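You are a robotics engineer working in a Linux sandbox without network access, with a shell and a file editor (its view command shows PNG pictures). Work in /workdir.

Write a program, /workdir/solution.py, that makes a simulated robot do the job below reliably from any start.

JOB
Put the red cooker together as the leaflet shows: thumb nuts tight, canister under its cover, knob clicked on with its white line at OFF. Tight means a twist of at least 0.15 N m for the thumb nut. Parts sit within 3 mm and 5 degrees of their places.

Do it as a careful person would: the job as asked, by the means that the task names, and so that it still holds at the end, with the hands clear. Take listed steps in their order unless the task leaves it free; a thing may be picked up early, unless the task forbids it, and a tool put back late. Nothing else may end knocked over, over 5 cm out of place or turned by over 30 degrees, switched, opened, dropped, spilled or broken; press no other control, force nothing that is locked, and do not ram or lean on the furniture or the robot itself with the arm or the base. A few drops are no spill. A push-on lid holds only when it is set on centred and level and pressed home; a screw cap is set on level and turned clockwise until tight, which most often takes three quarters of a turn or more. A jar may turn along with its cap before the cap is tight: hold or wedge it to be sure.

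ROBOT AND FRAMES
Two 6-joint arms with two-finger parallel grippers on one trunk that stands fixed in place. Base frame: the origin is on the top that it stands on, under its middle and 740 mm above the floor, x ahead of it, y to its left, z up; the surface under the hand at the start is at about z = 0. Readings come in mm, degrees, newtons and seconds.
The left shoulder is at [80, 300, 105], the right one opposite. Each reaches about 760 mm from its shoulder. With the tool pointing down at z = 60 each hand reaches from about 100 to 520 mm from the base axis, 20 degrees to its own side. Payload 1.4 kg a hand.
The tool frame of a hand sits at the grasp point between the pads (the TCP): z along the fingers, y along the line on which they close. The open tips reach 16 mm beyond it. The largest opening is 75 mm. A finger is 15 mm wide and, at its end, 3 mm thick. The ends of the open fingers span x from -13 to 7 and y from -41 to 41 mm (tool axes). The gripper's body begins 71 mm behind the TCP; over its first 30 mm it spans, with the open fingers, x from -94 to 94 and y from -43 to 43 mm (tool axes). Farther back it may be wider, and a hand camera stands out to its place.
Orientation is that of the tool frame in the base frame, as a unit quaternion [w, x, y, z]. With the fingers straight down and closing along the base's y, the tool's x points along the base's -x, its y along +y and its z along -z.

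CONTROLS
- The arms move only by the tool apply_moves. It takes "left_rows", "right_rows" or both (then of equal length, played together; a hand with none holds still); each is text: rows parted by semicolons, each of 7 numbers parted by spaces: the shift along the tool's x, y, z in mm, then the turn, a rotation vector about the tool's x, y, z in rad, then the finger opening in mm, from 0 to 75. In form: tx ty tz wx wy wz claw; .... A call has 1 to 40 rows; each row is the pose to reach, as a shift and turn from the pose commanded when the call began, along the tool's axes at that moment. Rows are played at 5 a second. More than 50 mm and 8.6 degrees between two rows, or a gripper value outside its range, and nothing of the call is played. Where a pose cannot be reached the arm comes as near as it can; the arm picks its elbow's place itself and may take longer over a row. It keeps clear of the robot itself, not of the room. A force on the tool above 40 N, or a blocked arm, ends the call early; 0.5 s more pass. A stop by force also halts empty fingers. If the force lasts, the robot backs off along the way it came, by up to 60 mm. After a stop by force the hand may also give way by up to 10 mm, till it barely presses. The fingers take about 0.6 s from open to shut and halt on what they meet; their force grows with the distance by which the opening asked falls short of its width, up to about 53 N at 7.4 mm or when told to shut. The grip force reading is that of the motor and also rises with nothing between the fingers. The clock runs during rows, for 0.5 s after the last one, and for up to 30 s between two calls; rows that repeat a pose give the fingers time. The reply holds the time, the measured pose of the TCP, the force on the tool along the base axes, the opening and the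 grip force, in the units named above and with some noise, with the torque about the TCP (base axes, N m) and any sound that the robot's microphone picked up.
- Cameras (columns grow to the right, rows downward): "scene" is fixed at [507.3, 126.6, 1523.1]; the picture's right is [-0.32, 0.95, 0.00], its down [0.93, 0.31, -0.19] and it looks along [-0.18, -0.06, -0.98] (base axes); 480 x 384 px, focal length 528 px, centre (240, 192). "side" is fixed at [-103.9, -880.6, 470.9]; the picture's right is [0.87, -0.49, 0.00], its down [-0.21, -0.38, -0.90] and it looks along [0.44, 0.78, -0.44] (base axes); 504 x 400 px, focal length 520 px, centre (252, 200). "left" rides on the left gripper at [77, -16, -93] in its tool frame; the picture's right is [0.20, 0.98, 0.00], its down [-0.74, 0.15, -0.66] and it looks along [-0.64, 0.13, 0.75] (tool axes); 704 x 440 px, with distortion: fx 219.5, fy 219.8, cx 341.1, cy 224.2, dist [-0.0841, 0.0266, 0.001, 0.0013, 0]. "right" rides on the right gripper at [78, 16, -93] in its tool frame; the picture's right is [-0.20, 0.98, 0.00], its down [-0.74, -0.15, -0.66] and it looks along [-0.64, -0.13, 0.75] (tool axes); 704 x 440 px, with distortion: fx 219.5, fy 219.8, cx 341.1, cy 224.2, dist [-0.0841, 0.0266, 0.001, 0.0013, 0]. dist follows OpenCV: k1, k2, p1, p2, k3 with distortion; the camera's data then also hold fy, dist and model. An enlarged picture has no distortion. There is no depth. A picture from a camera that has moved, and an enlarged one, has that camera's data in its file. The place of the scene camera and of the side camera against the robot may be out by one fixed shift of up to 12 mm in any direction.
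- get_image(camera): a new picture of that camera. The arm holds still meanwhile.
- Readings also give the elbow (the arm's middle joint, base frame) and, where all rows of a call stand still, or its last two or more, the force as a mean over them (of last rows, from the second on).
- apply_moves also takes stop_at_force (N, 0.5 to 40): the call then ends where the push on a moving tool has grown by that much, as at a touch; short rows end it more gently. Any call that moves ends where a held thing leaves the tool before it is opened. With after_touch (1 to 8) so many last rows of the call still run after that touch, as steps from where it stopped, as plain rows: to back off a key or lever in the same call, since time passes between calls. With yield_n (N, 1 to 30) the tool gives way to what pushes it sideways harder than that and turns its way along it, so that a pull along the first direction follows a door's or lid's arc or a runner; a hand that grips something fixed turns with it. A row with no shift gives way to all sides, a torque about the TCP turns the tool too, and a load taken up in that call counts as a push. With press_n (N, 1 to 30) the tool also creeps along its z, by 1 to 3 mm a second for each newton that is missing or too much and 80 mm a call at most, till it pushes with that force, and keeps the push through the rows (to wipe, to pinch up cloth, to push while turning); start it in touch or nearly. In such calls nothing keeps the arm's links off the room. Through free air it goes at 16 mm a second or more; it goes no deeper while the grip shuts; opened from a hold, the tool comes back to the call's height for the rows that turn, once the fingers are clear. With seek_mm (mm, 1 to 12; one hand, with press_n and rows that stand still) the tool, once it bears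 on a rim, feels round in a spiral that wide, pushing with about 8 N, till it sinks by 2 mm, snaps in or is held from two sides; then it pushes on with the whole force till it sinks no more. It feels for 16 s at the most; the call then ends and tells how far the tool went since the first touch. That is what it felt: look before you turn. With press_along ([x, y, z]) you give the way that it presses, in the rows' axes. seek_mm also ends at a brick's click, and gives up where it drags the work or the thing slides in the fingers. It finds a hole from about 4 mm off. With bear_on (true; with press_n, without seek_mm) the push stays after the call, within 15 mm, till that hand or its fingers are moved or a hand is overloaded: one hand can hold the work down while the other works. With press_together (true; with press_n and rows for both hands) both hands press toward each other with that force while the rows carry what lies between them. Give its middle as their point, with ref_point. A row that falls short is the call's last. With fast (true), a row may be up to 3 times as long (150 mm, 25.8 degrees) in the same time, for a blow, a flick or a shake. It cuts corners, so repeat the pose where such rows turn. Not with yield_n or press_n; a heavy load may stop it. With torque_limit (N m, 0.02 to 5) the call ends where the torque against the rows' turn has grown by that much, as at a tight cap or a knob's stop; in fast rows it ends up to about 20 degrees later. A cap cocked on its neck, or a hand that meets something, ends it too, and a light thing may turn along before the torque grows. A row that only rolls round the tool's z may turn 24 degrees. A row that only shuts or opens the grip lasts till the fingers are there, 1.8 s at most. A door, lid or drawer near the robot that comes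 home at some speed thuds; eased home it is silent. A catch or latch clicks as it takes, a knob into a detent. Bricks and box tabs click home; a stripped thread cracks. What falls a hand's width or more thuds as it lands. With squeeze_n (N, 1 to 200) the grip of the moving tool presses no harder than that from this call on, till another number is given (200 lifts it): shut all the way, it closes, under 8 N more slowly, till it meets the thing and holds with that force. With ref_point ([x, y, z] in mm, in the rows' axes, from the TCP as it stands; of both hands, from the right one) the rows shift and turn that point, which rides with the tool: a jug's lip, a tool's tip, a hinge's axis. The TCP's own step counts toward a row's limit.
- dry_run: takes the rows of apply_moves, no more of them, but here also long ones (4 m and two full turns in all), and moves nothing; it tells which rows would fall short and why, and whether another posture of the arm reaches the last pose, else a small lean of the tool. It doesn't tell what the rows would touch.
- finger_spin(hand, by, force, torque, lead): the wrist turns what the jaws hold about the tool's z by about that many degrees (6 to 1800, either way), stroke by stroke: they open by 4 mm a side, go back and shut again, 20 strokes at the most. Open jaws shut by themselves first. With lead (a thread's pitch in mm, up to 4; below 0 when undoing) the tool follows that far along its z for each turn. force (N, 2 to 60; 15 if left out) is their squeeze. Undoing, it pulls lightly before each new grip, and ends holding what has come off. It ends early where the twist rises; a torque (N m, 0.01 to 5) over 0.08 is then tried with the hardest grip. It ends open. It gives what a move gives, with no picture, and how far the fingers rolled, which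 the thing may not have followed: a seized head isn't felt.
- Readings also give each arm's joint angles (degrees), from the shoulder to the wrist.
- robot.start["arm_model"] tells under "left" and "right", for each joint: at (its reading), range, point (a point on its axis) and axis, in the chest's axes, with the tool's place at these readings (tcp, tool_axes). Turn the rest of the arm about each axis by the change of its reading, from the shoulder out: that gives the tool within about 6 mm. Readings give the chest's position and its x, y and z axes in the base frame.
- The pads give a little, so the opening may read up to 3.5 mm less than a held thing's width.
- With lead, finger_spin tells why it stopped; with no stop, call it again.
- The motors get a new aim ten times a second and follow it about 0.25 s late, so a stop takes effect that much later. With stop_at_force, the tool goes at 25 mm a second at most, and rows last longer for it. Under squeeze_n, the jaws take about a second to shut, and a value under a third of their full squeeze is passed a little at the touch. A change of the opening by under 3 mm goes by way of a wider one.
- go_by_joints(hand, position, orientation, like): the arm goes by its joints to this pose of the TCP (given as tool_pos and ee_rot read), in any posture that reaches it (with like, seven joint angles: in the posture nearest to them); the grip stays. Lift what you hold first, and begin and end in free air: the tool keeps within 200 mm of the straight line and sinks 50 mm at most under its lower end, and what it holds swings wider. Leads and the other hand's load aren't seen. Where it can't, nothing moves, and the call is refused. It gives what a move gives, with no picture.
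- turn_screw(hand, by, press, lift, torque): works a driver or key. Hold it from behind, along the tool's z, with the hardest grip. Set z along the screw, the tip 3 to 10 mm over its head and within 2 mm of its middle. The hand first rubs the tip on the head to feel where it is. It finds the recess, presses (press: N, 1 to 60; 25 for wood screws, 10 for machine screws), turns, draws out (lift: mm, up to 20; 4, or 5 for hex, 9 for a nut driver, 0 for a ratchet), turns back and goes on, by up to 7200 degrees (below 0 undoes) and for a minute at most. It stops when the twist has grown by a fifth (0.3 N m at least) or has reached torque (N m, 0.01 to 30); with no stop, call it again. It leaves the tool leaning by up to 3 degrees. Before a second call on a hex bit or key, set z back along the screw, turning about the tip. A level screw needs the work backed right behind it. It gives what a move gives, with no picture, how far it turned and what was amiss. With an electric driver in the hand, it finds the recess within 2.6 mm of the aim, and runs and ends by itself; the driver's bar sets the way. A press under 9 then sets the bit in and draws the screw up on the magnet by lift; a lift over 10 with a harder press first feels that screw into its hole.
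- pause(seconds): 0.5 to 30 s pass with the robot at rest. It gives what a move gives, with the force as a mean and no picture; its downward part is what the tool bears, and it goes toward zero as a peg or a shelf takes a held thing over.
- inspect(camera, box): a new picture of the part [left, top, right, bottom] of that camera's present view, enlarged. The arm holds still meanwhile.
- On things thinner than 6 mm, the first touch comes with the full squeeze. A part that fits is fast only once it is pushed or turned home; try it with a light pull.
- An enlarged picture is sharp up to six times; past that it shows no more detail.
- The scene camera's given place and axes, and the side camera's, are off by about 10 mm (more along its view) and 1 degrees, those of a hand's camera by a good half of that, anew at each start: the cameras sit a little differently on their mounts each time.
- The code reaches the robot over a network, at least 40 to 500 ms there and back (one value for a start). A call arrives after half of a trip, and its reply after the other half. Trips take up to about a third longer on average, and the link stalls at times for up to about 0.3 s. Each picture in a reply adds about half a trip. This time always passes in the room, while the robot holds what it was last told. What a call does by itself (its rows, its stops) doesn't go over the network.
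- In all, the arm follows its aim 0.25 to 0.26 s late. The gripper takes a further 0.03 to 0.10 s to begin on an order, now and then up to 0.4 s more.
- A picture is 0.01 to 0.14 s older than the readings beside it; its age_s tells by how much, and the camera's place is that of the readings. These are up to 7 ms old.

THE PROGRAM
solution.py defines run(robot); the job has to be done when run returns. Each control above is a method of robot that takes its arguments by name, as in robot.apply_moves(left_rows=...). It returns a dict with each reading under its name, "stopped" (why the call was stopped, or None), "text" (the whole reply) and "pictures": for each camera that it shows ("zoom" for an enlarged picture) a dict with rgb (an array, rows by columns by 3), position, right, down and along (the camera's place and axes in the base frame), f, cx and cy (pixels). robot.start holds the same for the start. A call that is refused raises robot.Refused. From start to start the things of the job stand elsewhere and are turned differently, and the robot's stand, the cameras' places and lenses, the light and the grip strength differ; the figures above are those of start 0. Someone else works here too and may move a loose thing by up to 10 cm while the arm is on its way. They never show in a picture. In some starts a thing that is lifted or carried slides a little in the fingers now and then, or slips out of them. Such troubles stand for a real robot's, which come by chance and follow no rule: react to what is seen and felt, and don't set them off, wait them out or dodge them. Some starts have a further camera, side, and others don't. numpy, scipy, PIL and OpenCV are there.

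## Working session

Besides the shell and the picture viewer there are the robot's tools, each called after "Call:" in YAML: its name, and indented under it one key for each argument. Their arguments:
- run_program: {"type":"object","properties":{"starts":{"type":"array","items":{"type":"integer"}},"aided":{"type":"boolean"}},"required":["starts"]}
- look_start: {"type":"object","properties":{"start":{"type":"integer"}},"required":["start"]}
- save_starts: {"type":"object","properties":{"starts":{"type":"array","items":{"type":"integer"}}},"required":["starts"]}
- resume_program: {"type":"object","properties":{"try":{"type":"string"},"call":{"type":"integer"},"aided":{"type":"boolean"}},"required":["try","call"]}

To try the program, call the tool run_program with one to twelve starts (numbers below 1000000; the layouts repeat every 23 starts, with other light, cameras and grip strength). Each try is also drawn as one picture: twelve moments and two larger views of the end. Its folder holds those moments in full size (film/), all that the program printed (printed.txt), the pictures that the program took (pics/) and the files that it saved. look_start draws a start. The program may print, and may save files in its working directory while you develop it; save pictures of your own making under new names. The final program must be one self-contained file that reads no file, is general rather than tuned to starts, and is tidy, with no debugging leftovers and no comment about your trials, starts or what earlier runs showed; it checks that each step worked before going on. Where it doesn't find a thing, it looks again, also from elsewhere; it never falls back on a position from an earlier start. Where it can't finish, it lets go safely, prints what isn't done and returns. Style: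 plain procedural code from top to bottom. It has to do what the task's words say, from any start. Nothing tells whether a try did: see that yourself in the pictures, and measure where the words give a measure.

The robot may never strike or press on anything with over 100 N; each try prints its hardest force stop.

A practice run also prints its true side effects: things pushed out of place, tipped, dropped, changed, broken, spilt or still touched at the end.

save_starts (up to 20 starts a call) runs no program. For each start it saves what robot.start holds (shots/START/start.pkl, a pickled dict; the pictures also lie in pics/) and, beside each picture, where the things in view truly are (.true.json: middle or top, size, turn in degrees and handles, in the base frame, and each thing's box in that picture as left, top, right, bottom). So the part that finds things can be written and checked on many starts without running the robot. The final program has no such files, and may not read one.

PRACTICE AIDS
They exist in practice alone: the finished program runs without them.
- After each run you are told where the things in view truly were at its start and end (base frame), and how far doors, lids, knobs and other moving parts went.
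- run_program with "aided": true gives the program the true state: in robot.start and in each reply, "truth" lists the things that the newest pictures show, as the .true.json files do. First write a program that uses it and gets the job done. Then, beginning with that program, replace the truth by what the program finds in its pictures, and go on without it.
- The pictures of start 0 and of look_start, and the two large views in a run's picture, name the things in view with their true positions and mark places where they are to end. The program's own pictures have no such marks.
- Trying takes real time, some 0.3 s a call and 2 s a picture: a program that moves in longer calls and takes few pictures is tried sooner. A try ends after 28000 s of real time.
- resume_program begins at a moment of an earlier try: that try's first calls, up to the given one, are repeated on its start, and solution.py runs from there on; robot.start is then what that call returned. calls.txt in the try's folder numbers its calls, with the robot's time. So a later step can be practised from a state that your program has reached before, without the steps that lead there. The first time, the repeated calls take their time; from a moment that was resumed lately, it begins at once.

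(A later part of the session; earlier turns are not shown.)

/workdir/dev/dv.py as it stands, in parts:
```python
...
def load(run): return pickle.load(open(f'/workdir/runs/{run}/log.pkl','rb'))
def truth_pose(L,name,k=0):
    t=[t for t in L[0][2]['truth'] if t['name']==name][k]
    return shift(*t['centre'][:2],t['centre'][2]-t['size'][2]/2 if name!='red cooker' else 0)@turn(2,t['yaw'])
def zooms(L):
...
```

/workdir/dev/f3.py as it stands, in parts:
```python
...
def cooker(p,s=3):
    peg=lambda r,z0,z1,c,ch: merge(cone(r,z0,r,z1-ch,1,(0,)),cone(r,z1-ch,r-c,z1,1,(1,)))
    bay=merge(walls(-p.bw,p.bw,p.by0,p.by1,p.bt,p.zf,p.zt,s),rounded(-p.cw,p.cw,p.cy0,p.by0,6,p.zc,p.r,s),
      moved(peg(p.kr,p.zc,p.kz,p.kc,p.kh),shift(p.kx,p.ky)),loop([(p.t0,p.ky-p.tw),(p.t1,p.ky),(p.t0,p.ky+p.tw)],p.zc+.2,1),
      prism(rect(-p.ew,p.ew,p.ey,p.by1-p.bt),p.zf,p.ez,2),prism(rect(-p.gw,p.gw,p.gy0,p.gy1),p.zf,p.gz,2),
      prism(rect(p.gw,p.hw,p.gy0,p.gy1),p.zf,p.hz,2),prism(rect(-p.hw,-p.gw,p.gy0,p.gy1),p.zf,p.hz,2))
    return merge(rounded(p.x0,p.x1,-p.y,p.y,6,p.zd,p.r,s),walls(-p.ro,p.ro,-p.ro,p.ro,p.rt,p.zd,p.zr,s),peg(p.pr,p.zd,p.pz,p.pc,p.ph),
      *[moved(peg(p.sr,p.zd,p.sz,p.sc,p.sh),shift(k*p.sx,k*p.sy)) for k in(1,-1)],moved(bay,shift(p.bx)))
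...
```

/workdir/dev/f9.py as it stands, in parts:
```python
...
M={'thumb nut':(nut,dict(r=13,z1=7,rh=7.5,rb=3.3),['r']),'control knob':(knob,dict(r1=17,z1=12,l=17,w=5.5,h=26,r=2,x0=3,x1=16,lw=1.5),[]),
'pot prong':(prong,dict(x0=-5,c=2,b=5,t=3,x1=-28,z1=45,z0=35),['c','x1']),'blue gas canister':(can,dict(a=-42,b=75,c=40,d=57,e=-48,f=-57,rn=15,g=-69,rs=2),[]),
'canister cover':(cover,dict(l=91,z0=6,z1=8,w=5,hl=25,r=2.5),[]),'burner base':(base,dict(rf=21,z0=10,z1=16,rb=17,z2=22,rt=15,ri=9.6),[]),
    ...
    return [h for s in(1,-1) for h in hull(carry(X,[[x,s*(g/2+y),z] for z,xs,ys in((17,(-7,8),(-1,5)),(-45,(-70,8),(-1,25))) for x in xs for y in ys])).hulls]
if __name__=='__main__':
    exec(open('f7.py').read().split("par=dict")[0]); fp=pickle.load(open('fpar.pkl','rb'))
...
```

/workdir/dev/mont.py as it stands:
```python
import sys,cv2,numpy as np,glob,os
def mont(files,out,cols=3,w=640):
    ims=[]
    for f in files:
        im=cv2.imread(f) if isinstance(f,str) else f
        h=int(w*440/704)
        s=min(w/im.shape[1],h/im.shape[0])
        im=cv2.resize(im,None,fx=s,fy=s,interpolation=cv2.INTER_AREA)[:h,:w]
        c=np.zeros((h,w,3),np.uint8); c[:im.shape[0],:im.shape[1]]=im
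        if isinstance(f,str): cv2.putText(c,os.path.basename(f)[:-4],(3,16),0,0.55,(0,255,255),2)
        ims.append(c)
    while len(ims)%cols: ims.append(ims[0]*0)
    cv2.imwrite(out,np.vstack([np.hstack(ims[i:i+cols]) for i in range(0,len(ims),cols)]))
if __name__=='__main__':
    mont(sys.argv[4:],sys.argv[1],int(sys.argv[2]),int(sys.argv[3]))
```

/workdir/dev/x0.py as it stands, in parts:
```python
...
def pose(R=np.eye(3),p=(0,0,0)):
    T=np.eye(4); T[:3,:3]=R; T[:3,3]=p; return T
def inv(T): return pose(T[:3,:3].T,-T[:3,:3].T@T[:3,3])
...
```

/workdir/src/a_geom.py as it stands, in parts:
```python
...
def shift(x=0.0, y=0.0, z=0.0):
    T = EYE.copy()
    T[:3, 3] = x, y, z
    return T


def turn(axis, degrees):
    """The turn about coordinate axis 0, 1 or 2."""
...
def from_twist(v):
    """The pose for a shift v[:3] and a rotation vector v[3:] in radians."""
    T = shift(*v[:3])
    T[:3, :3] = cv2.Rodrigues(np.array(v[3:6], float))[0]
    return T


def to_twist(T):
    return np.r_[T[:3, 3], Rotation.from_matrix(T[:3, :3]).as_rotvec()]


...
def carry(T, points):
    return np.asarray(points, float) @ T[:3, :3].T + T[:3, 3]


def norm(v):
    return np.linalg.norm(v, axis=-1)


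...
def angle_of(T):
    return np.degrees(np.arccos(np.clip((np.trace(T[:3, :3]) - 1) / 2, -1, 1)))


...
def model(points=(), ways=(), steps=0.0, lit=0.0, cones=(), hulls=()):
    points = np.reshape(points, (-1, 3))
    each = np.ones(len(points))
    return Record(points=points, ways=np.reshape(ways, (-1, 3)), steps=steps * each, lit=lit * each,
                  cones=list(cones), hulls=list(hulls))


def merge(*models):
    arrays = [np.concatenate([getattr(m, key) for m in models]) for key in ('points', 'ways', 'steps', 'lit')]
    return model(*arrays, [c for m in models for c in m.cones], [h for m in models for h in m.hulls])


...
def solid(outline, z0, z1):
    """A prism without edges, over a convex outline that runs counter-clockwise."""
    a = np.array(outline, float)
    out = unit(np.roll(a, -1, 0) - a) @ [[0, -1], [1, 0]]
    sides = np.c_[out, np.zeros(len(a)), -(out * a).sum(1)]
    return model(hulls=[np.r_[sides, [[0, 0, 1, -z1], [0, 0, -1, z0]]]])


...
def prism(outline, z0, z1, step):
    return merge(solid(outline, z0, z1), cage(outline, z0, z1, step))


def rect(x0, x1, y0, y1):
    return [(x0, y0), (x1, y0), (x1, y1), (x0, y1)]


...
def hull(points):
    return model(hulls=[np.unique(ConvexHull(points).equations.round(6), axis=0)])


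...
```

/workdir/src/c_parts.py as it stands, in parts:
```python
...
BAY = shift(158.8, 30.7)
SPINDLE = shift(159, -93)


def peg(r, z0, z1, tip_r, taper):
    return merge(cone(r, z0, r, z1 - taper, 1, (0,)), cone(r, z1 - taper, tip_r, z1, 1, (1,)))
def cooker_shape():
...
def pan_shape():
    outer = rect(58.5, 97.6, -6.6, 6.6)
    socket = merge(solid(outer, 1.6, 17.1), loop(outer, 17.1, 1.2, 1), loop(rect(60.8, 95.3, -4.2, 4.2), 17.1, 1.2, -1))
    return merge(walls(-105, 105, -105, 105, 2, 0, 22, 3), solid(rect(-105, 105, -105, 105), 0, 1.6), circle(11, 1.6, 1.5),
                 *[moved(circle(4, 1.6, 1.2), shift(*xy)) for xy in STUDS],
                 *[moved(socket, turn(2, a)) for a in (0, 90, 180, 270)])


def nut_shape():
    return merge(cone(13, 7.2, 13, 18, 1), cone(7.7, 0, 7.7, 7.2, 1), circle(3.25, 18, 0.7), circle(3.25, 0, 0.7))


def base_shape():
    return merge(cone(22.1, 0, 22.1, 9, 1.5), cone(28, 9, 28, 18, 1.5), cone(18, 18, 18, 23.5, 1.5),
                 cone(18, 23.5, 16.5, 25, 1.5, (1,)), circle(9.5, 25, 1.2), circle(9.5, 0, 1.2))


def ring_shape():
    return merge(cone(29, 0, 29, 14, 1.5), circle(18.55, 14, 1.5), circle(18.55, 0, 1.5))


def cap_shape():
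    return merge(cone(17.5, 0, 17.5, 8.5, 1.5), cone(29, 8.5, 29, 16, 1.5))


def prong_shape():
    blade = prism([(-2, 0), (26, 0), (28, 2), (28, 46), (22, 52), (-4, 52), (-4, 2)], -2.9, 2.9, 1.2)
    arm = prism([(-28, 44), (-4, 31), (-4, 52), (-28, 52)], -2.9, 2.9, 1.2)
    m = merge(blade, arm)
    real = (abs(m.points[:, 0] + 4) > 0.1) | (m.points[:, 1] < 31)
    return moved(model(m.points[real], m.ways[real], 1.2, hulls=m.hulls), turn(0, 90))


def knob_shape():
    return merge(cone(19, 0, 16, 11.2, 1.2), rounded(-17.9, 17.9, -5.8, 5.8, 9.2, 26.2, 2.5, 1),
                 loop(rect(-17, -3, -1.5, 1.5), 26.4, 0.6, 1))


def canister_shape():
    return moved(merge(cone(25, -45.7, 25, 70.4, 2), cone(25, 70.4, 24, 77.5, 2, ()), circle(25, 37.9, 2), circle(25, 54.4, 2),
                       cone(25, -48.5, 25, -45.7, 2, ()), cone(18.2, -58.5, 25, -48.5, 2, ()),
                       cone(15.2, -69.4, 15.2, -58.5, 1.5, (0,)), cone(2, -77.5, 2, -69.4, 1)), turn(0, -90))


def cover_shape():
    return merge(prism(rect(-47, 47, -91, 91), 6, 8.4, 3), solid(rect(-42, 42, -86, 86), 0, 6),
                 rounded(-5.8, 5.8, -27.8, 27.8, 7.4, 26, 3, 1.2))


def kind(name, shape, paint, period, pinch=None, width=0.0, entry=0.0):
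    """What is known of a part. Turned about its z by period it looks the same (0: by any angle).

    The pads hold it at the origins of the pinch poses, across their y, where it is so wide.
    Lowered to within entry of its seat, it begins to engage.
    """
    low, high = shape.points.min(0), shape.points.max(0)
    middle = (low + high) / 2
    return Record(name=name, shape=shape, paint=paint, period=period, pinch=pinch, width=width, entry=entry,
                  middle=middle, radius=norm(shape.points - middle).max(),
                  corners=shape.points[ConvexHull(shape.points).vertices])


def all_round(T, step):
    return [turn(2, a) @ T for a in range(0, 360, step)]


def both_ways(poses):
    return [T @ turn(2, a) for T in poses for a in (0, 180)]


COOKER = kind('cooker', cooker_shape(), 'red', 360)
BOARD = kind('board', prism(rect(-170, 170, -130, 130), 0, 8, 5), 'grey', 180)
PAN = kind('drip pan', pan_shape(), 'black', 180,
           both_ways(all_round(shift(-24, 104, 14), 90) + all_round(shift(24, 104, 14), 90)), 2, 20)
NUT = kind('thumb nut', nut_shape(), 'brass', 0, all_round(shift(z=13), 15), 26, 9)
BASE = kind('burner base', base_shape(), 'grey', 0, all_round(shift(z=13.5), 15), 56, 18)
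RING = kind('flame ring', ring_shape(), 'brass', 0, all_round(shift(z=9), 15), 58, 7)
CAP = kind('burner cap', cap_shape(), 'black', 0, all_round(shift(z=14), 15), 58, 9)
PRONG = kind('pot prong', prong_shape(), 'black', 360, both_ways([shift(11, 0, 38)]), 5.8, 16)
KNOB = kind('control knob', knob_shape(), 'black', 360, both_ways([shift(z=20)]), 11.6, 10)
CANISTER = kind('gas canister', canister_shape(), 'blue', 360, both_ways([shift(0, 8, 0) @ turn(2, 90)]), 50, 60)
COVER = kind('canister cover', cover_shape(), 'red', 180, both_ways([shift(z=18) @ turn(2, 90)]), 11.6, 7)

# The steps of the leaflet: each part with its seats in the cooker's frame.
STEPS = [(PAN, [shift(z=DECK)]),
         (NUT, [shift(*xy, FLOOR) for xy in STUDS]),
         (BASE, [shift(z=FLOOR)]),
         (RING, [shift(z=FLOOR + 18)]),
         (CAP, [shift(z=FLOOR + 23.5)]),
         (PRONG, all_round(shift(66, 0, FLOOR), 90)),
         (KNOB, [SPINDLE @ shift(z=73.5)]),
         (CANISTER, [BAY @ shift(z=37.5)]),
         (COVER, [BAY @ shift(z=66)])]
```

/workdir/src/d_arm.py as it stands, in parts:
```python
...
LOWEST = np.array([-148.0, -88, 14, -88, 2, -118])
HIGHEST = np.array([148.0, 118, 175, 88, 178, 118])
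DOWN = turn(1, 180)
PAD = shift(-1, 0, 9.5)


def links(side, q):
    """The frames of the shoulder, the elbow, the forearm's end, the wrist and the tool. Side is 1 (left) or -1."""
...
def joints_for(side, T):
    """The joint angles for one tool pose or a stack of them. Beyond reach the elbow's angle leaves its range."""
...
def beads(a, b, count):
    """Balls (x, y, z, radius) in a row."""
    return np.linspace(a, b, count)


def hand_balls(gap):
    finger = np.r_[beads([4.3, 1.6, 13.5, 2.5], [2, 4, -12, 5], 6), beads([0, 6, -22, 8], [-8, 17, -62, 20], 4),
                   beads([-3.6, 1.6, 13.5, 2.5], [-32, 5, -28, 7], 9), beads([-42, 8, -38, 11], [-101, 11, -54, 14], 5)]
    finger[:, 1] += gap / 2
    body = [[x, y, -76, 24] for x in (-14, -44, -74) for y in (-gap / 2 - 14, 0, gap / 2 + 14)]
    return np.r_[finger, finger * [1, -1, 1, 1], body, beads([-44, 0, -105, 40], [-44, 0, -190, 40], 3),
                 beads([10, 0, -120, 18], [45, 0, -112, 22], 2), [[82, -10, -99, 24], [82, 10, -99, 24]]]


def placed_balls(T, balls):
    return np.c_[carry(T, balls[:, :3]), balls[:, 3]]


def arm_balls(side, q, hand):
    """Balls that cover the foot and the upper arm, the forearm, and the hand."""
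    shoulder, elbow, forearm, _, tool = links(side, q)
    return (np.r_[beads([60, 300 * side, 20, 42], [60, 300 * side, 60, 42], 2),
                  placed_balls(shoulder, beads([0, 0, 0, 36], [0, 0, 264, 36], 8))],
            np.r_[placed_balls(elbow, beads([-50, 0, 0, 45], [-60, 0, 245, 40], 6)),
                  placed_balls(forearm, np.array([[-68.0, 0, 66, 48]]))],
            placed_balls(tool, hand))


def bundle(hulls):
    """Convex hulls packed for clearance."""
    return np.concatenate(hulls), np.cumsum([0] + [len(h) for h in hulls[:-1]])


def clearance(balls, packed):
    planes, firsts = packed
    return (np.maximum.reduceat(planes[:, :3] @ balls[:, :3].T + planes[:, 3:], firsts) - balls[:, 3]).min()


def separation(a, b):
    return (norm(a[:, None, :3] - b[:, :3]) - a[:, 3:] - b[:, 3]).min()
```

View /workdir/tmp/a.png

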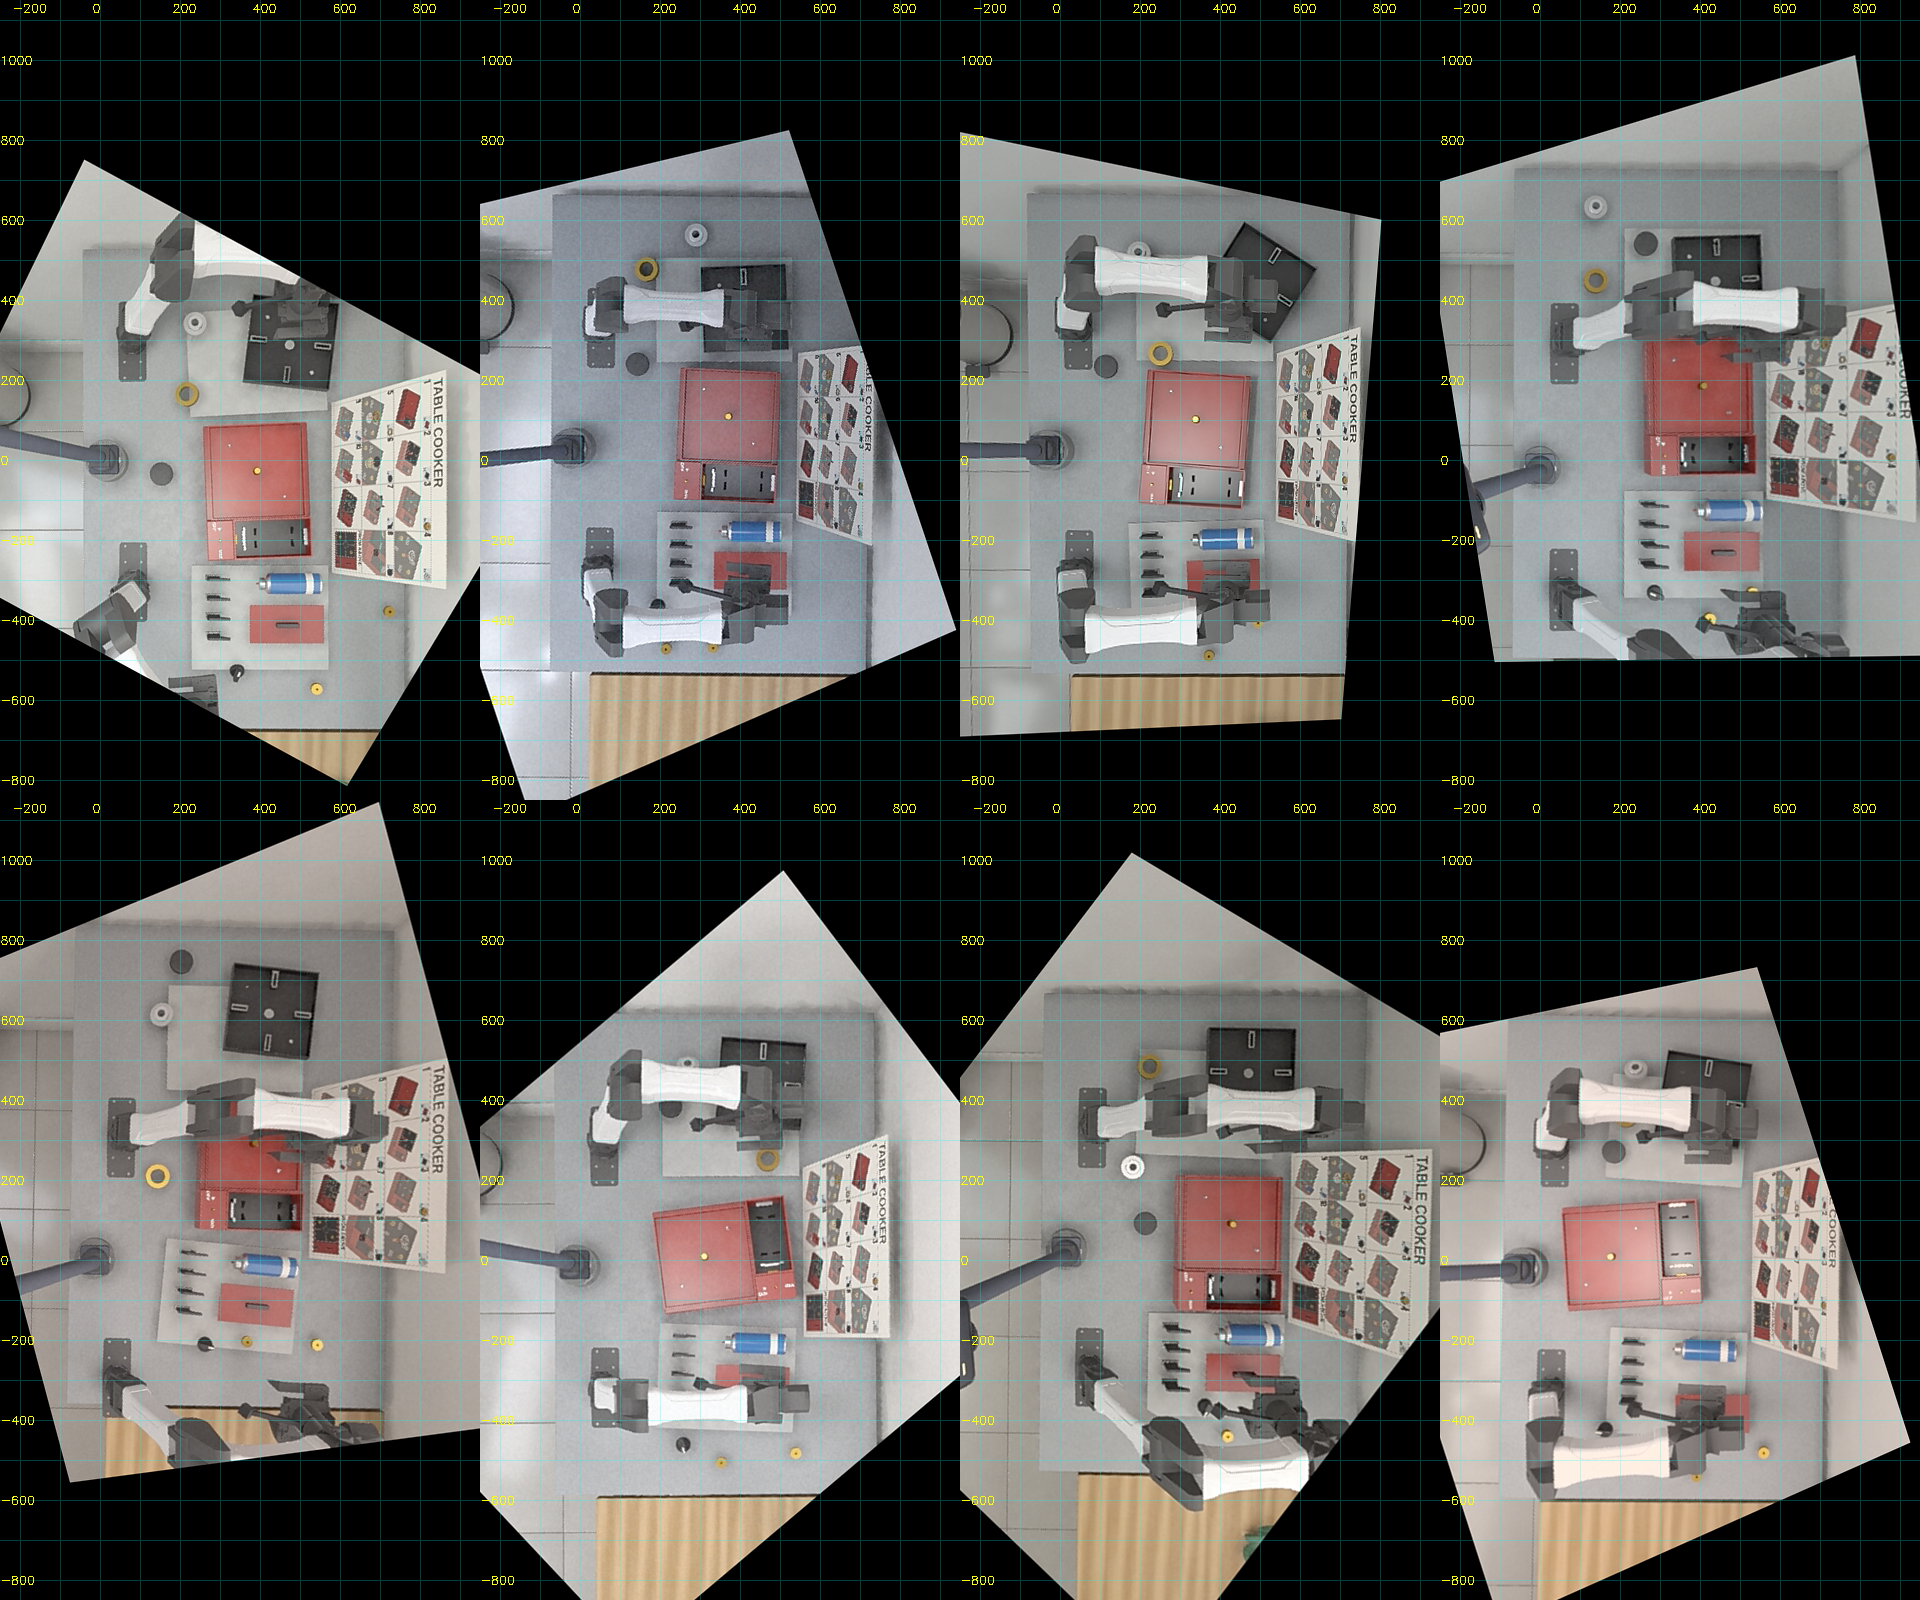

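```bash
cd /workdir && python3 - <<'EOF'
import re
p='src/d_arm.py'; s=open(p).read()
s=s.replace("def hand_balls(gap):","def hand_balls(side, gap):").replace("beads([10, 0, -120, 18], [45, 0, -112, 22], 2), [[82, -10, -99, 24], [82, 10, -99, 24]]]","beads([10, -5 * side, -116, 16], [82, -16 * side, -99, 25], 3)]")
s=s.replace("beads([0, 0, 0, 36], [0, 0, 264, 36], 8))]","np.r_[[[0, 0, 0, 47]], beads([0, 0, 40, 37], [0, 0, 264, 37], 7)])]")
open(p,'w').write(s)
p='src/c_parts.py'; s=open(p).read()
s=s[:s.index("def kind(")]+'''def all_round(T, step):
    return [turn(2, a) @ T for a in range(0, 360, step)]


def both_ways(*poses):
    return [T @ turn(2, a) for T in poses for a in (0, 180)]


def grip_at(pinch, lean):
    """The tool's pose with the pads' middle at the pinch, closing along its y, the tips equally low at any lean."""
    T = turn(1, 180 - lean) @ shift(1, 0, -9.5)
    lowest = carry(T, [[6.1, 0, 15.2], [0.5, 0, 16], [-5.1, 0, 15.2]])[:, 2].min()
    return pinch @ shift(z=-6.5 - lowest) @ T


def kind(name, shape, paint, period, pinches=(), width=0.0, play=0.0, entry=0.0):
    """What is known of a part. Turned about its z by the period it looks the same.

    It is so wide at its pinches, and the fingers open by play more to let go of it.
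    Lowered to within entry of its seat, it begins to engage.
    """
    middle = (shape.points.min(0) + shape.points.max(0)) / 2
    return Record(name=name, shape=shape, paint=paint, period=period, width=width, play=play, entry=entry,
                  middle=middle, radius=norm(shape.points - middle).max(), spins=np.array(all_round(EYE, period)),
                  corners=shape.points[ConvexHull(shape.points).vertices], leans=np.tile(LEANS, len(pinches)),
                  grips=np.array([grip_at(pinch, lean) for pinch in pinches for lean in LEANS]))


COOKER = kind('cooker', cooker_shape(), 'red', 360)
BOARD = kind('board', prism(rect(-170, 170, -130, 130), 0, 8, 5), 'grey', 180)
PAN = kind('drip pan', pan_shape(), 'black', 180,
           both_ways(*[turn(2, a) @ shift(x, 104, 14.5) for a in (0, 90) for x in (-26, 26)]), 2, 12, 20)
NUT = kind('thumb nut', nut_shape(), 'brass', ROUND, [shift(z=13)], 26, 10, 9)
BASE = kind('burner base', base_shape(), 'grey', ROUND, [shift(z=13.5)], 56, 12, 18)
RING = kind('flame ring', ring_shape(), 'brass', ROUND, [shift(z=9.5)], 58, 12, 7)
CAP = kind('burner cap', cap_shape(), 'black', ROUND, [shift(z=14.5)], 58, 12, 9)
PRONG = kind('pot prong', prong_shape(), 'black', 360, both_ways(shift(11, 0, 38)), 5.8, 14, 16)
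KNOB = kind('control knob', knob_shape(), 'black', 360, both_ways(shift(z=20)), 11.6, 14, 10)
CANISTER = kind('gas canister', canister_shape(), 'blue', 360, both_ways(shift(0, 8, 2) @ turn(2, 90)), 50, 6, 60)
COVER = kind('canister cover', cover_shape(), 'red', 180, [shift(z=18) @ turn(2, 90)], 11.6, 14, 7)

'''+s[s.index("# The steps of the leaflet"):]
s=s.replace("SPINDLE = shift(159, -93)\n","SPINDLE = shift(159, -93)\nROUND = 15\nLEANS = np.arange(-25, 46, 5)\n")
open(p,'w').write(s)
p='src/d_arm.py'; s=open(p).read()
s=s.replace("DOWN = turn(1, 180)\nPAD = shift(-1, 0, 9.5)\n","")
open(p,'w').write(s)
EOF
cat > src/e_room.py <<'EOF'


# ---------------------------------------------------------------- what is known of the room

cell = Record()


class Setback(Exception):
    """A step did not work out and has to be taken again."""


def make_arm(name, side):
    """Offsets are the true joint angles less the read ones; aim is what the motors were last told."""
    return Record(name=name, side=side, offsets=np.zeros(6), read=np.zeros(6), aim=np.zeros(6), sag=np.zeros(6),
                  drift=np.zeros(6), in_step=False, gap=75.0, held=None, grip=EYE, given_mount=EYE, mount=EYE)


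def make_thing(kind, T):
    """Once a thing is mounted, its place holds its pose in the cooker's frame."""
    return Record(kind=kind, T=T, place=None)


def other(arm):
    return cell.arms[arm is cell.arms[0]]


def angles(arm):
    return arm.read + arm.offsets


def tool(arm):
    return links(arm.side, angles(arm))[-1]


def middle_of(thing):
    return carry(thing.T, thing.kind.middle)


def hulls_at(m, T, swell=0.0):
    return [planes @ inv(T) - [0, 0, 0, swell] for planes in m.hulls]


def leaflet():
    """The space behind the cooker where the leaflet leans."""
    y = middle_of(cell.cooker)[1]
    return hull([[x, y + dy, z] for dy in (-235, 235) for x, z in ((530, 0), (900, 0), (730, 275), (900, 275))])


def fence():
    """The table, the camera's pole, the arms' foot plates, the leaflet, and the walls behind and to the left."""
    fixed = [model(hulls=[np.array([[0, 0, 1, 3.0]])]), solid(rect(-200, 60, -60, 60), 0, 900),
             *[solid(rect(20, 100, y - 102, y + 102), 0, 8) for y in (300, -300)]]
    if cell.cooker is None:
        return merge(*fixed).hulls
    spots = np.array([middle_of(thing) for thing in cell.things])
    back, left = max(725, spots[:, 0].max() + 60), max(middle_of(cell.cooker)[1] + 580, spots[:, 1].max() + 60)
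    return merge(*fixed, leaflet()).hulls + [np.array([[-1, 0, 0, back]]), np.array([[0, -1, 0, left]])]


def obstacles(near=(), without=()):
    """All that a hand must keep off. Loose things other than the near ones are given a wider berth."""
    hulls = fence() + cell.fixtures
    for thing in cell.things:
        if not any(thing is t for t in (*without, *[arm.held for arm in cell.arms])):
            exact = thing.kind in (COOKER, BOARD) or thing.place is not None or any(thing is t for t in near)
            hulls += hulls_at(thing.kind.shape, thing.T, 0 if exact else 3)
    return bundle(hulls)


def leeway(arm, q):
    """How far each joint stays from the ends of its range."""
    return np.minimum(q - arm.offsets - LOWEST, HIGHEST - q + arm.offsets)


def room(arm, q, hand, packed):
    """The least distance from the arm to the obstacles, and to the robot itself."""
    foot, forearm, balls = arm_balls(arm.side, q, hand)
    moving = np.r_[forearm, balls]
    mate = other(arm)
    apart = separation(moving, np.concatenate(arm_balls(mate.side, angles(mate), hand_balls(mate.side, mate.gap)))[::2])
    told = arm_balls(arm.side, q - arm.offsets, hand)
    return (clearance(np.r_[foot[-2:], moving], packed),
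            min(separation(foot, balls), separation(told[0], told[2]), apart - 25))


def bulk(arm):
    """Balls that cover the hand and what it holds."""
    hand = hand_balls(arm.side, max(arm.gap, cell.reply[arm.name + '_finger_gap']))
    if arm.held is None:
        return hand
    points = arm.held.kind.shape.points
    points = carry(arm.grip, points[::len(points) // 70 + 1])
    return np.r_[hand, np.c_[points, np.full(len(points), 2.0)]]
EOF
cat > src/f_move.py <<'EOF'


# ---------------------------------------------------------------- moving

DEAD_BAND = np.array([0.09, 0.11, 0.13, 0.35, 0.35, 0.35])
TUCKED = np.array([-15.0, 85, 65, 90])


def ask(control, **arguments):
    """Call a control of the robot and take in its readings."""
    reply = getattr(cell.robot, control)(**arguments)
    take_readings(reply)
    return reply


def read_pose(reply, arm):
    T = shift(*reply[arm.name + '_tool_pos'])
    T[:3, :3] = Rotation.from_quat(np.roll(reply[arm.name + '_ee_rot'], -1)).as_matrix()
    return T


def take_readings(reply):
    cell.reply = reply
    for arm in cell.arms:
        arm.read = joints_for(arm.side, read_pose(reply, arm))


def finger_gap(arm):
    return cell.reply[arm.name + '_finger_gap']


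def play(arm, aims, pace=30.0, **options):
    """Lead the motors through these joint angles, by about pace mm a row. False if the arm was held up."""
    rows = [arm.aim]
    for aim in aims:
        poses = [links(arm.side, q)[-1] for q in np.linspace(rows[-1], aim, 7)]
        steps = [inv(a) @ b for a, b in zip(poses, poses[1:])]
        count = 6 * max(max(norm(D[:3, 3]) / pace, angle_of(D) / min(7.5, pace / 2)) for D in steps)
        rows += list(np.linspace(rows[-1], aim, int(count) + 2)[1:])
    rows = rows[1:] + rows[-1:]
    for first in range(0, len(rows), 40):
        back = inv(links(arm.side, arm.aim)[-1])
        text = '; '.join(' '.join(f'{v:.5f}' for v in (*to_twist(back @ links(arm.side, q)[-1]), arm.gap))
                         for q in rows[first:first + 40])
        reply = ask('apply_moves', **{arm.name + '_rows': text}, **options)
        arm.aim = rows[first:first + 40][-1]
        if reply['stopped'] or 'out of reach' in reply['text']:
            arm.aim, arm.sag, arm.drift, arm.in_step = arm.read, np.zeros(6), np.zeros(6), False
            return False
    return True


def follow(arm, path, pace=30.0, **options):
    """Go through true joint angles, allowing for the sag so far and for the joints' friction."""
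    last = path[-1] - (path[-2] if len(path) > 1 else angles(arm))
    arm.drift = np.where(abs(last) > DEAD_BAND / 5, np.sign(last), arm.drift)
    return play(arm, [q - arm.offsets + arm.sag + arm.drift * DEAD_BAND for q in path], pace, **options)


def straight(arm, goal):
    """Joint angles along the straight line from the tool to the goal."""
    start = tool(arm)
    way = to_twist(inv(start) @ goal)
    count = int(max(norm(way[:3]) / 6, np.degrees(norm(way[3:])) / 3)) + 1
    path = joints_for(arm.side, np.array([start @ from_twist(way * k / count) for k in range(1, count + 1)]))
    if leeway(arm, path[-1]).min() < -1:
        raise Setback('the pose is out of reach')
    return np.clip(path, LOWEST + arm.offsets + 1, HIGHEST + arm.offsets - 1)


def glide(arm, goal, pace=8.0, **options):
    """Go straight to a tool pose. Gives the way from where the tool came to rest to the goal."""
    if not follow(arm, straight(arm, goal), pace, **options):
        raise Setback(f'the {arm.name} arm was held up')
    return goal[:3, 3] - tool(arm)[:3, 3]


def make_up(arm, miss):
    """From now on aim farther by this way, with the three big joints."""
    q = angles(arm)
    J = np.array([links(arm.side, q + 0.01 * e)[-1][:3, 3] - tool(arm)[:3, 3] for e in np.eye(6)[:3]]).T * 100
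    arm.sag = arm.sag + np.r_[np.linalg.solve(J.T @ J + 0.02 * np.eye(3), J.T @ miss), 0, 0, 0]


def settle(arm, goal, pace=12.0):
    """Go to a tool pose in free air, and learn how far each joint sags there."""
    for _ in range(3):
        glide(arm, goal, pace)
        miss = straight(arm, goal)[-1] - angles(arm)
        arm.sag = np.clip(arm.sag + 0.7 * miss, -6, 6)
        if (abs(miss) < 2 * DEAD_BAND).all():
            break


def set_gap(arm, gap, **options):
    arm.gap = float(np.clip(gap, 0, 75))
    play(arm, [arm.aim] * 3, **options)


def above(arm, T, height):
    """Joint angles with the tool so high above a pose, leaning outward no more than it must."""
    bearing = np.degrees(np.arctan2(T[1, 3] - 300 * arm.side, T[0, 3] - 60))
    pivot = shift(*T[:3, 3]) @ turn(2, bearing)
    choices = joints_for(arm.side, np.array([shift(z=height) @ pivot @ turn(1, -lean) @ inv(pivot) @ T
                                             for lean in range(0, 60, 2)]))
    best = choices[np.argmax(np.minimum(leeway(arm, choices).min(1), 3))]
    return np.clip(best, LOWEST + arm.offsets + 2, HIGHEST + arm.offsets - 2)


def route(arm, goal, margin):
    """The lowest way to the goal by the joints that keeps the margin from everything, else the clearest."""
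    hand, packed, start = bulk(arm), obstacles(), angles(arm)
    ends = np.array([links(arm.side, q)[-1] for q in (start, goal)])
    slack = np.array([room(arm, q, hand, packed) for q in (start, goal)])

    def lifted(k, height, tuck):
        q = above(arm, ends[k], height) if height and ends[k][2, 2] < -0.5 else (start, goal)[k].copy()
        q[1:5] += tuck * (TUCKED - q[1:5])
        return q

    def shortfall(path):
        worst = 0.0
        for a, b in zip(path, path[1:]):
            for q in np.linspace(a, b, int(abs(b - a).max() / 4) + 2)[1:]:
                away = norm(ends[:, :3, 3] - links(arm.side, q)[-1][:3, 3])[:, None]
                wanted = np.minimum([margin, 8], (slack - 2 + 0.3 * away).min(0))
                worst = max(worst, (wanted - room(arm, q, hand, packed)).max())
        return worst

    tried = []
    for height, tuck in ((0, 0), (40, 0), (80, 0), (120, 0), (50, 0.3), (50, 0.6), (50, 1), (0, 0.5), (0, 1)):
        path = [start, lifted(0, height, 0), lifted(0, height, tuck), lifted(1, height, tuck), lifted(1, height, 0), goal]
        path = [start] + [b for a, b in zip(path, path[1:]) if abs(b - a).max() > 1e-6]
        tried.append((shortfall(path), path[1:] or [goal]))
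        if tried[-1][0] <= 0:
            break
    worst, path = min(tried, key=lambda t: t[0])
    if worst > 0.7 * margin:
        raise Setback(f'the {arm.name} arm has no clear way')
    return path


def travel(arm, goal, margin=20.0):
    """Go to true joint angles through free air. Out there, bring the record of the motors' aim back in step."""
    if not follow(arm, route(arm, goal, margin), 22 if arm.held else 36):
        raise Setback(f'the {arm.name} arm was held up')
    if not arm.in_step:
        T = links(arm.side, arm.aim)[-1]
        ask('go_by_joints', hand=arm.name, position=T[:3, 3].tolist(),
            orientation=np.roll(Rotation.from_matrix(T[:3, :3]).as_quat(), 1).tolist())
        arm.in_step = True


def park(arm, bearings=(-45, -25, 0)):
    """Fold the arm away, at the first of the bearings where there is room."""
    for bearing in (*bearings, 0):
        q = np.array([bearing, -55, 138, 25, 90, 0.0])
        if room(arm, q, bulk(arm), obstacles())[0] > 30:
            break
    if abs(q - angles(arm)).max() > 8:
        travel(arm, q)
EOF
cat > src/i_plan.py <<'EOF'


# ---------------------------------------------------------------- choosing hands and grips

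def wide_gap(kind):
    return min(75.0, kind.width + 20)


def strain(arm, poses, rise):
    """How awkward each tool pose is, together with a straight rise from it. Infinite if out of reach."""
    q = joints_for(arm.side, np.stack([poses, shift(z=rise) @ poses]))
    spare = leeway(arm, q).min(0) - [0, 0, 6, 0, 0, 2]
    cost = (np.maximum(0, 1 - spare / [10, 10, 30, 10, 10, 20]) ** 2).sum(-1) * 3 + ((q[0, ..., 4] - 90) / 45) ** 2
    return np.where(spare.min(-1) > 1.5, cost + (poses[..., 2, 1] / 0.3) ** 2, np.inf)


def grip_costs(arm, kind, T, grips, rise, gap=None, packed=None):
    """For each grip, the cost of holding a part at pose T with it, and the best of the poses that look like T."""
    alike = T @ kind.spins
    poses = alike[:, None] @ grips
    costs = strain(arm, poses, rise)
    if packed is not None:
        hand = hand_balls(arm.side, gap)
        roomy = hand[hand[:, 2] < -15]
        for index in zip(*np.nonzero(np.isfinite(costs))):
            q = joints_for(arm.side, poses[index])
            outer, own = room(arm, q, hand, packed)
            body = clearance(placed_balls(poses[index], roomy), packed)
            costs[index] += (max(0, 1 - outer / 3) + max(0, 1 - body / 12) + max(0, 1 - own / 12)
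                             if outer > -1.5 and own > 0 else np.inf)
    return costs.min(0), alike[costs.argmin(0)]


def lean_costs(kind):
    return ((kind.leans - 8) / 22.0) ** 2


def lift_of(thing):
    """How far a thing has to rise straight to come free."""
    return thing.kind.entry + 4 if thing.kind is PRONG or thing.T[2, 3] > 55 else 10


def pick_costs(arm, thing):
    return grip_costs(arm, thing.kind, thing.T, thing.kind.grips, lift_of(thing), wide_gap(thing.kind),
                      obstacles(near=[thing]))


def put_costs(arm, thing, T, grips, rise):
    return grip_costs(arm, thing.kind, T, grips, rise, thing.kind.width + thing.kind.play, obstacles(without=[thing]))
EOF
cat > dev/g2.py <<'EOF'
from dv import *
import json,time
KN={'red cooker':COOKER,'drip pan':PAN,'thumb nut':NUT,'burner base':BASE,'flame ring':RING,'burner cap':CAP,'pot prong':PRONG,'control knob':KNOB,'blue gas canister':CANISTER,'canister cover':COVER,'grey draining board':BOARD,'slotted draining board':BOARD}
def tpose(t):
    k=KN[t['name']]; x,y,z=t['centre']
    if k is COOKER: return shift(x,y)@turn(2,t['yaw'])@shift(-47.3)
    if k is BOARD: return shift(x,y)@turn(2,t['yaw']+90)
    return shift(x,y,z)@turn(2,t['yaw'])@shift(*-k.middle)
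def truth(s):
    out={}
    for f in sorted(glob.glob(f'/workdir/shots/{s}/pics/*.true.json')):
        d=json.load(open(f)); d=d if isinstance(d,list) else d.get('things',d)
        for t in d:
            if t['name'] in KN: out[(t['name'],*t['centre'])]=t
    return list(out.values())
def setup(s):
    cell.arms=[make_arm('left',1),make_arm('right',-1)]; cell.fixtures=[]
    for a in cell.arms: a.read=np.array([-45,-55,138,25,90,0.])
    cell.things=[make_thing(KN[t['name']],tpose(t)) for t in truth(s)]
    cell.cooker=[t for t in cell.things if t.kind is COOKER][0]
if __name__=='__main__':
  for s in map(int,sys.argv[1:]):
    setup(s); out=[]; t0=time.time()
    for k,seats in STEPS:
        for seat in seats:
            th=[t for t in cell.things if t.kind is k and t.place is None][0]; o=[]
            for a in cell.arms:
                p=pick_costs(a,th)[0]; u=put_costs(a,th,cell.cooker.T@seat,k.grips,k.entry+6)[0]; c=p+u+lean_costs(k)
                o.append((c.min(),a.name[0]+'%.1f/%d'%(c.min(),k.leans[c.argmin()]),'%.1f>%.1f'%((p+lean_costs(k)).min(),(u+lean_costs(k)).min())))
            b=min(o); out.append(k.name.split()[-1][:4]+' '+b[1]+('' if b[0]<5 else '[%s %s]'%(o[0][2],o[1][2])))
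            th.place=seat; th.T=cell.cooker.T@seat
    print(s,' '.join(out),'%.0fs'%(time.time()-t0))
EOF
sed -i 's/thing.kind in (COOKER, BOARD) or/thing.kind is COOKER or thing.kind is BOARD or/' src/e_room.py
cd dev && (python3 g2.py $(seq 0 11) > ../tmp/o1 & python3 g2.py $(seq 12 22) > ../tmp/o2; wait; cat ../tmp/o1 ../tmp/o2)
```

```text
0 pan l0.3/0 nut r0.4/20 nut r0.6/25 base l0.0/5 ring l0.0/5 cap l0.4/10 pron r0.7/20 pron linf/-25[inf>0.3 0.2>4.0] pron linf/-25[inf>0.1 0.2>inf] pron linf/-25[inf>0.0 0.2>0.9] knob linf/-25[inf>0.1 0.4>0.0] cani linf/-25[inf>inf 0.0>inf] cove r0.2/10 6s
1 pan l0.3/5 nut l5.8/45[5.2>0.0 0.0>inf] nut linf/-25[inf>0.0 0.0>inf] base l0.1/5 ring l0.0/10 cap l0.0/10 pron l0.5/0 pron linf/-25[0.2>0.0 0.2>inf] pron l0.5/5 pron l0.5/15 knob r1.9/20 cani linf/-25[0.2>inf 0.2>inf] cove l2.2/30 5s
2 pan l0.3/0 nut r0.1/15 nut r0.3/20 base l0.0/5 ring l0.3/15 cap l0.0/5 pron r0.4/10 pron linf/-25[inf>0.1 0.2>1.9] pron linf/-25[inf>0.0 0.7>1.8] pron linf/-25[inf>0.0 1.0>0.4] knob r0.4/0 cani linf/-25[inf>inf 0.5>inf] cove r0.1/5 6s
3 pan l0.3/0 nut r0.0/10 nut r0.6/25 base l0.0/10 ring l0.1/0 cap l0.1/5 pron linf/-25[2.3>0.0 0.2>0.2] pron linf/-25[inf>0.0 0.2>0.1] pron linf/-25[inf>2.1 0.2>inf] pron r0.2/5 knob linf/-25[inf>0.8 0.7>0.0] cani linf/-25[inf>inf 0.0>inf] cove r0.7/20 7s
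4 pan l0.3/0 nut r1.6/35 nut r3.4/45 base l0.0/10 ring l0.0/5 cap l0.0/10 pron r2.4/30 pron linf/-25[0.7>0.1 0.2>inf] pron l3.1/-20 pron linf/-25[inf>0.0 0.2>inf] knob linf/-25[inf>0.0 0.9>0.0] cani linf/-25[2.0>inf 0.2>inf] cove r0.5/20 5s
5 pan l0.9/20 nut r0.3/20 nut r0.1/15 base l0.0/10 ring l0.1/5 cap l0.0/10 pron linf/-25[2.1>0.2 0.2>0.4] pron linf/-25[inf>0.0 0.2>0.4] pron r0.3/5 pron r0.3/5 knob linf/-25[inf>inf 0.4>0.4] cani linf/-25[inf>inf 0.0>inf] cove linf/-25[inf>0.4 0.1>inf] 7s
6 pan l0.3/0 nut r0.4/20 nut r0.6/25 base l0.0/10 ring l0.0/5 cap l1.1/-10 pron r0.6/15 pron linf/-25[inf>0.1 0.2>3.3] pron linf/-25[inf>0.0 0.2>4.2] pron linf/-25[inf>0.0 0.2>0.5] knob linf/-25[inf>0.1 0.4>0.0] cani linf/-25[inf>inf 0.0>inf] cove r0.2/10 6s
7 pan l0.3/0 nut l2.0/35 nut linf/-25[inf>0.0 0.0>inf] base l0.0/5 ring l0.0/10 cap l2.0/5 pron l0.6/0 pron linf/-25[0.2>0.0 0.2>inf] pron l0.5/5 pron l0.3/10 knob linf/-25[2.0>0.0 0.4>0.4] cani linf/-25[0.3>inf 0.3>inf] cove l2.8/35 6s
8 pan l0.3/0 nut r0.3/20 nut r0.4/20 base l0.0/10 ring l0.1/0 cap l0.0/5 pron linf/-25[3.7>0.2 0.2>0.3] pron linf/-25[inf>0.0 0.2>0.4] pron r0.2/5 pron r0.3/10 knob linf/-25[inf>4.7 0.4>0.6] cani linf/-25[inf>inf 0.0>inf] cove linf/-25[inf>0.0 0.1>inf] 7s
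9 pan l0.3/5 nut r0.3/20 nut r5.9/45[inf>0.0 5.6>0.0] base l0.2/10 ring r0.1/10 cap r0.8/10 pron r0.3/10 pron linf/-25[inf>1.2 0.2>0.4] pron linf/-25[inf>0.0 0.2>0.4] pron r0.3/5 knob r0.9/-5 cani linf/-25[inf>inf 0.2>inf] cove r0.1/5 6s
10 pan l0.5/15 nut r1.0/25 nut r2.1/35 base l0.0/10 ring l0.4/-5 cap l0.0/10 pron r0.8/20 pron linf/-25[3.1>0.1 0.2>inf] pron linf/-25[inf>0.0 0.2>inf] pron linf/-25[inf>0.0 0.2>1.6] knob r1.5/0 cani linf/-25[5.8>inf 0.2>inf] cove r0.2/10 6s
11 pan l0.3/0 nut r1.9/35 nut r2.6/40 base l0.0/10 ring l0.0/5 cap l0.1/5 pron r2.8/35 pron linf/-25[0.7>0.1 0.2>inf] pron l3.0/-20 pron linf/-25[inf>0.0 0.2>inf] knob r0.6/10 cani linf/-25[2.0>inf 0.0>inf] cove r0.8/20 6s
12 pan l0.7/0 nut r0.3/20 nut r0.8/25 base l0.2/5 ring l0.2/5 cap l0.1/10 pron r0.8/20 pron linf/-25[inf>0.3 0.2>3.5] pron linf/-25[inf>0.0 0.2>inf] pron r3.0/15 knob r0.4/0 cani linf/-25[inf>inf 0.2>inf] cove r0.2/10 6s
13 pan l0.3/0 nut r1.5/35 nut r2.7/40 base l0.0/10 ring l0.8/0 cap l0.1/5 pron r1.8/30 pron linf/-25[0.7>0.1 0.2>inf] pron l3.0/-20 pron linf/-25[inf>0.0 0.2>inf] knob linf/-25[inf>0.0 1.1>0.0] cani linf/-25[2.7>inf 0.3>inf] cove r0.4/15 5s
14 pan l0.4/10 nut r0.2/15 nut r0.3/20 base l0.0/10 ring l2.3/20 cap l0.0/10 pron r0.4/15 pron linf/-25[inf>0.1 0.2>2.7] pron linf/-25[inf>0.0 0.2>2.6] pron linf/-25[inf>0.0 0.2>0.5] knob linf/-25[inf>0.1 0.4>0.0] cani linf/-25[inf>inf 0.2>inf] cove r0.1/5 6s
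15 pan l0.3/0 nut r1.1/30 nut r1.5/35 base l0.0/10 ring l0.1/0 cap l0.0/10 pron r1.8/25 pron linf/-25[2.6>0.1 0.2>inf] pron linf/-25[inf>0.0 0.2>inf] pron r6.2/45[inf>0.0 0.2>2.2] knob linf/-25[inf>0.0 1.1>0.0] cani linf/-25[4.4>inf 0.0>inf] cove r0.2/15 5s
16 pan l0.9/20 nut r0.1/15 nut r0.4/20 base l0.0/10 ring l0.1/0 cap l0.6/5 pron r0.4/15 pron linf/-25[inf>0.1 0.2>2.8] pron linf/-25[inf>0.0 0.3>2.6] pron linf/-25[inf>0.0 0.2>0.7] knob r0.4/0 cani linf/-25[inf>inf 0.0>inf] cove r0.1/5 6s
17 pan l0.3/0 nut r0.7/20 nut r1.2/30 base l0.1/10 ring l0.1/10 cap l0.0/10 pron r0.7/20 pron linf/-25[inf>0.5 0.2>4.1] pron linf/-25[inf>0.2 0.2>inf] pron linf/-25[inf>0.0 0.2>0.9] knob r0.4/0 cani linf/-25[inf>inf 0.4>inf] cove r0.2/10 6s
18 pan l0.3/0 nut l1.6/35 nut linf/-25[inf>0.0 0.1>inf] base l0.0/10 ring l0.4/0 cap l0.8/-5 pron l0.5/0 pron linf/-25[0.2>0.0 0.2>inf] pron l0.3/5 pron l0.3/10 knob r0.7/20 cani linf/-25[0.0>inf 0.0>inf] cove l1.2/25 6s
19 pan l0.3/0 nut r1.7/35 nut r4.1/40 base l0.1/0 ring l0.4/15 cap l0.5/-5 pron r2.6/35 pron linf/-25[0.7>0.1 0.2>inf] pron l3.0/-20 pron linf/-25[inf>0.0 0.2>inf] knob linf/-25[inf>0.0 0.4>0.0] cani linf/-25[2.7>inf 0.3>inf] cove r0.6/20 5s
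20 pan l0.3/0 nut r1.5/35 nut r2.3/40 base l2.7/35 ring l0.0/5 cap l3.5/-25 pron l1.8/5 pron linf/-25[0.5>0.0 0.2>inf] pron l4.7/-15 pron linf/-25[inf>0.0 0.2>inf] knob linf/-25[inf>0.0 0.4>0.0] cani linf/-25[2.0>inf 0.5>inf] cove r0.5/20 5s
21 pan l0.3/0 nut r1.6/35 nut r2.9/40 base l0.2/0 ring l0.0/5 cap l0.0/10 pron r2.5/35 pron linf/-25[0.7>0.0 0.2>inf] pron l3.0/-20 pron linf/-25[inf>0.0 0.2>inf] knob linf/-25[inf>0.0 0.4>0.0] cani linf/-25[2.0>inf 0.0>inf] cove r0.5/20 5s
22 pan l0.3/0 nut r1.7/35 nut r3.0/40 base l0.1/5 ring l0.0/10 cap l0.9/-10 pron r2.5/35 pron linf/-25[0.7>0.1 0.2>inf] pron l3.0/-20 pron linf/-25[inf>0.0 0.2>inf] knob linf/-25[inf>0.0 0.4>0.0] cani linf/-25[2.0>inf 0.0>inf] cove r0.5/20 5s
```

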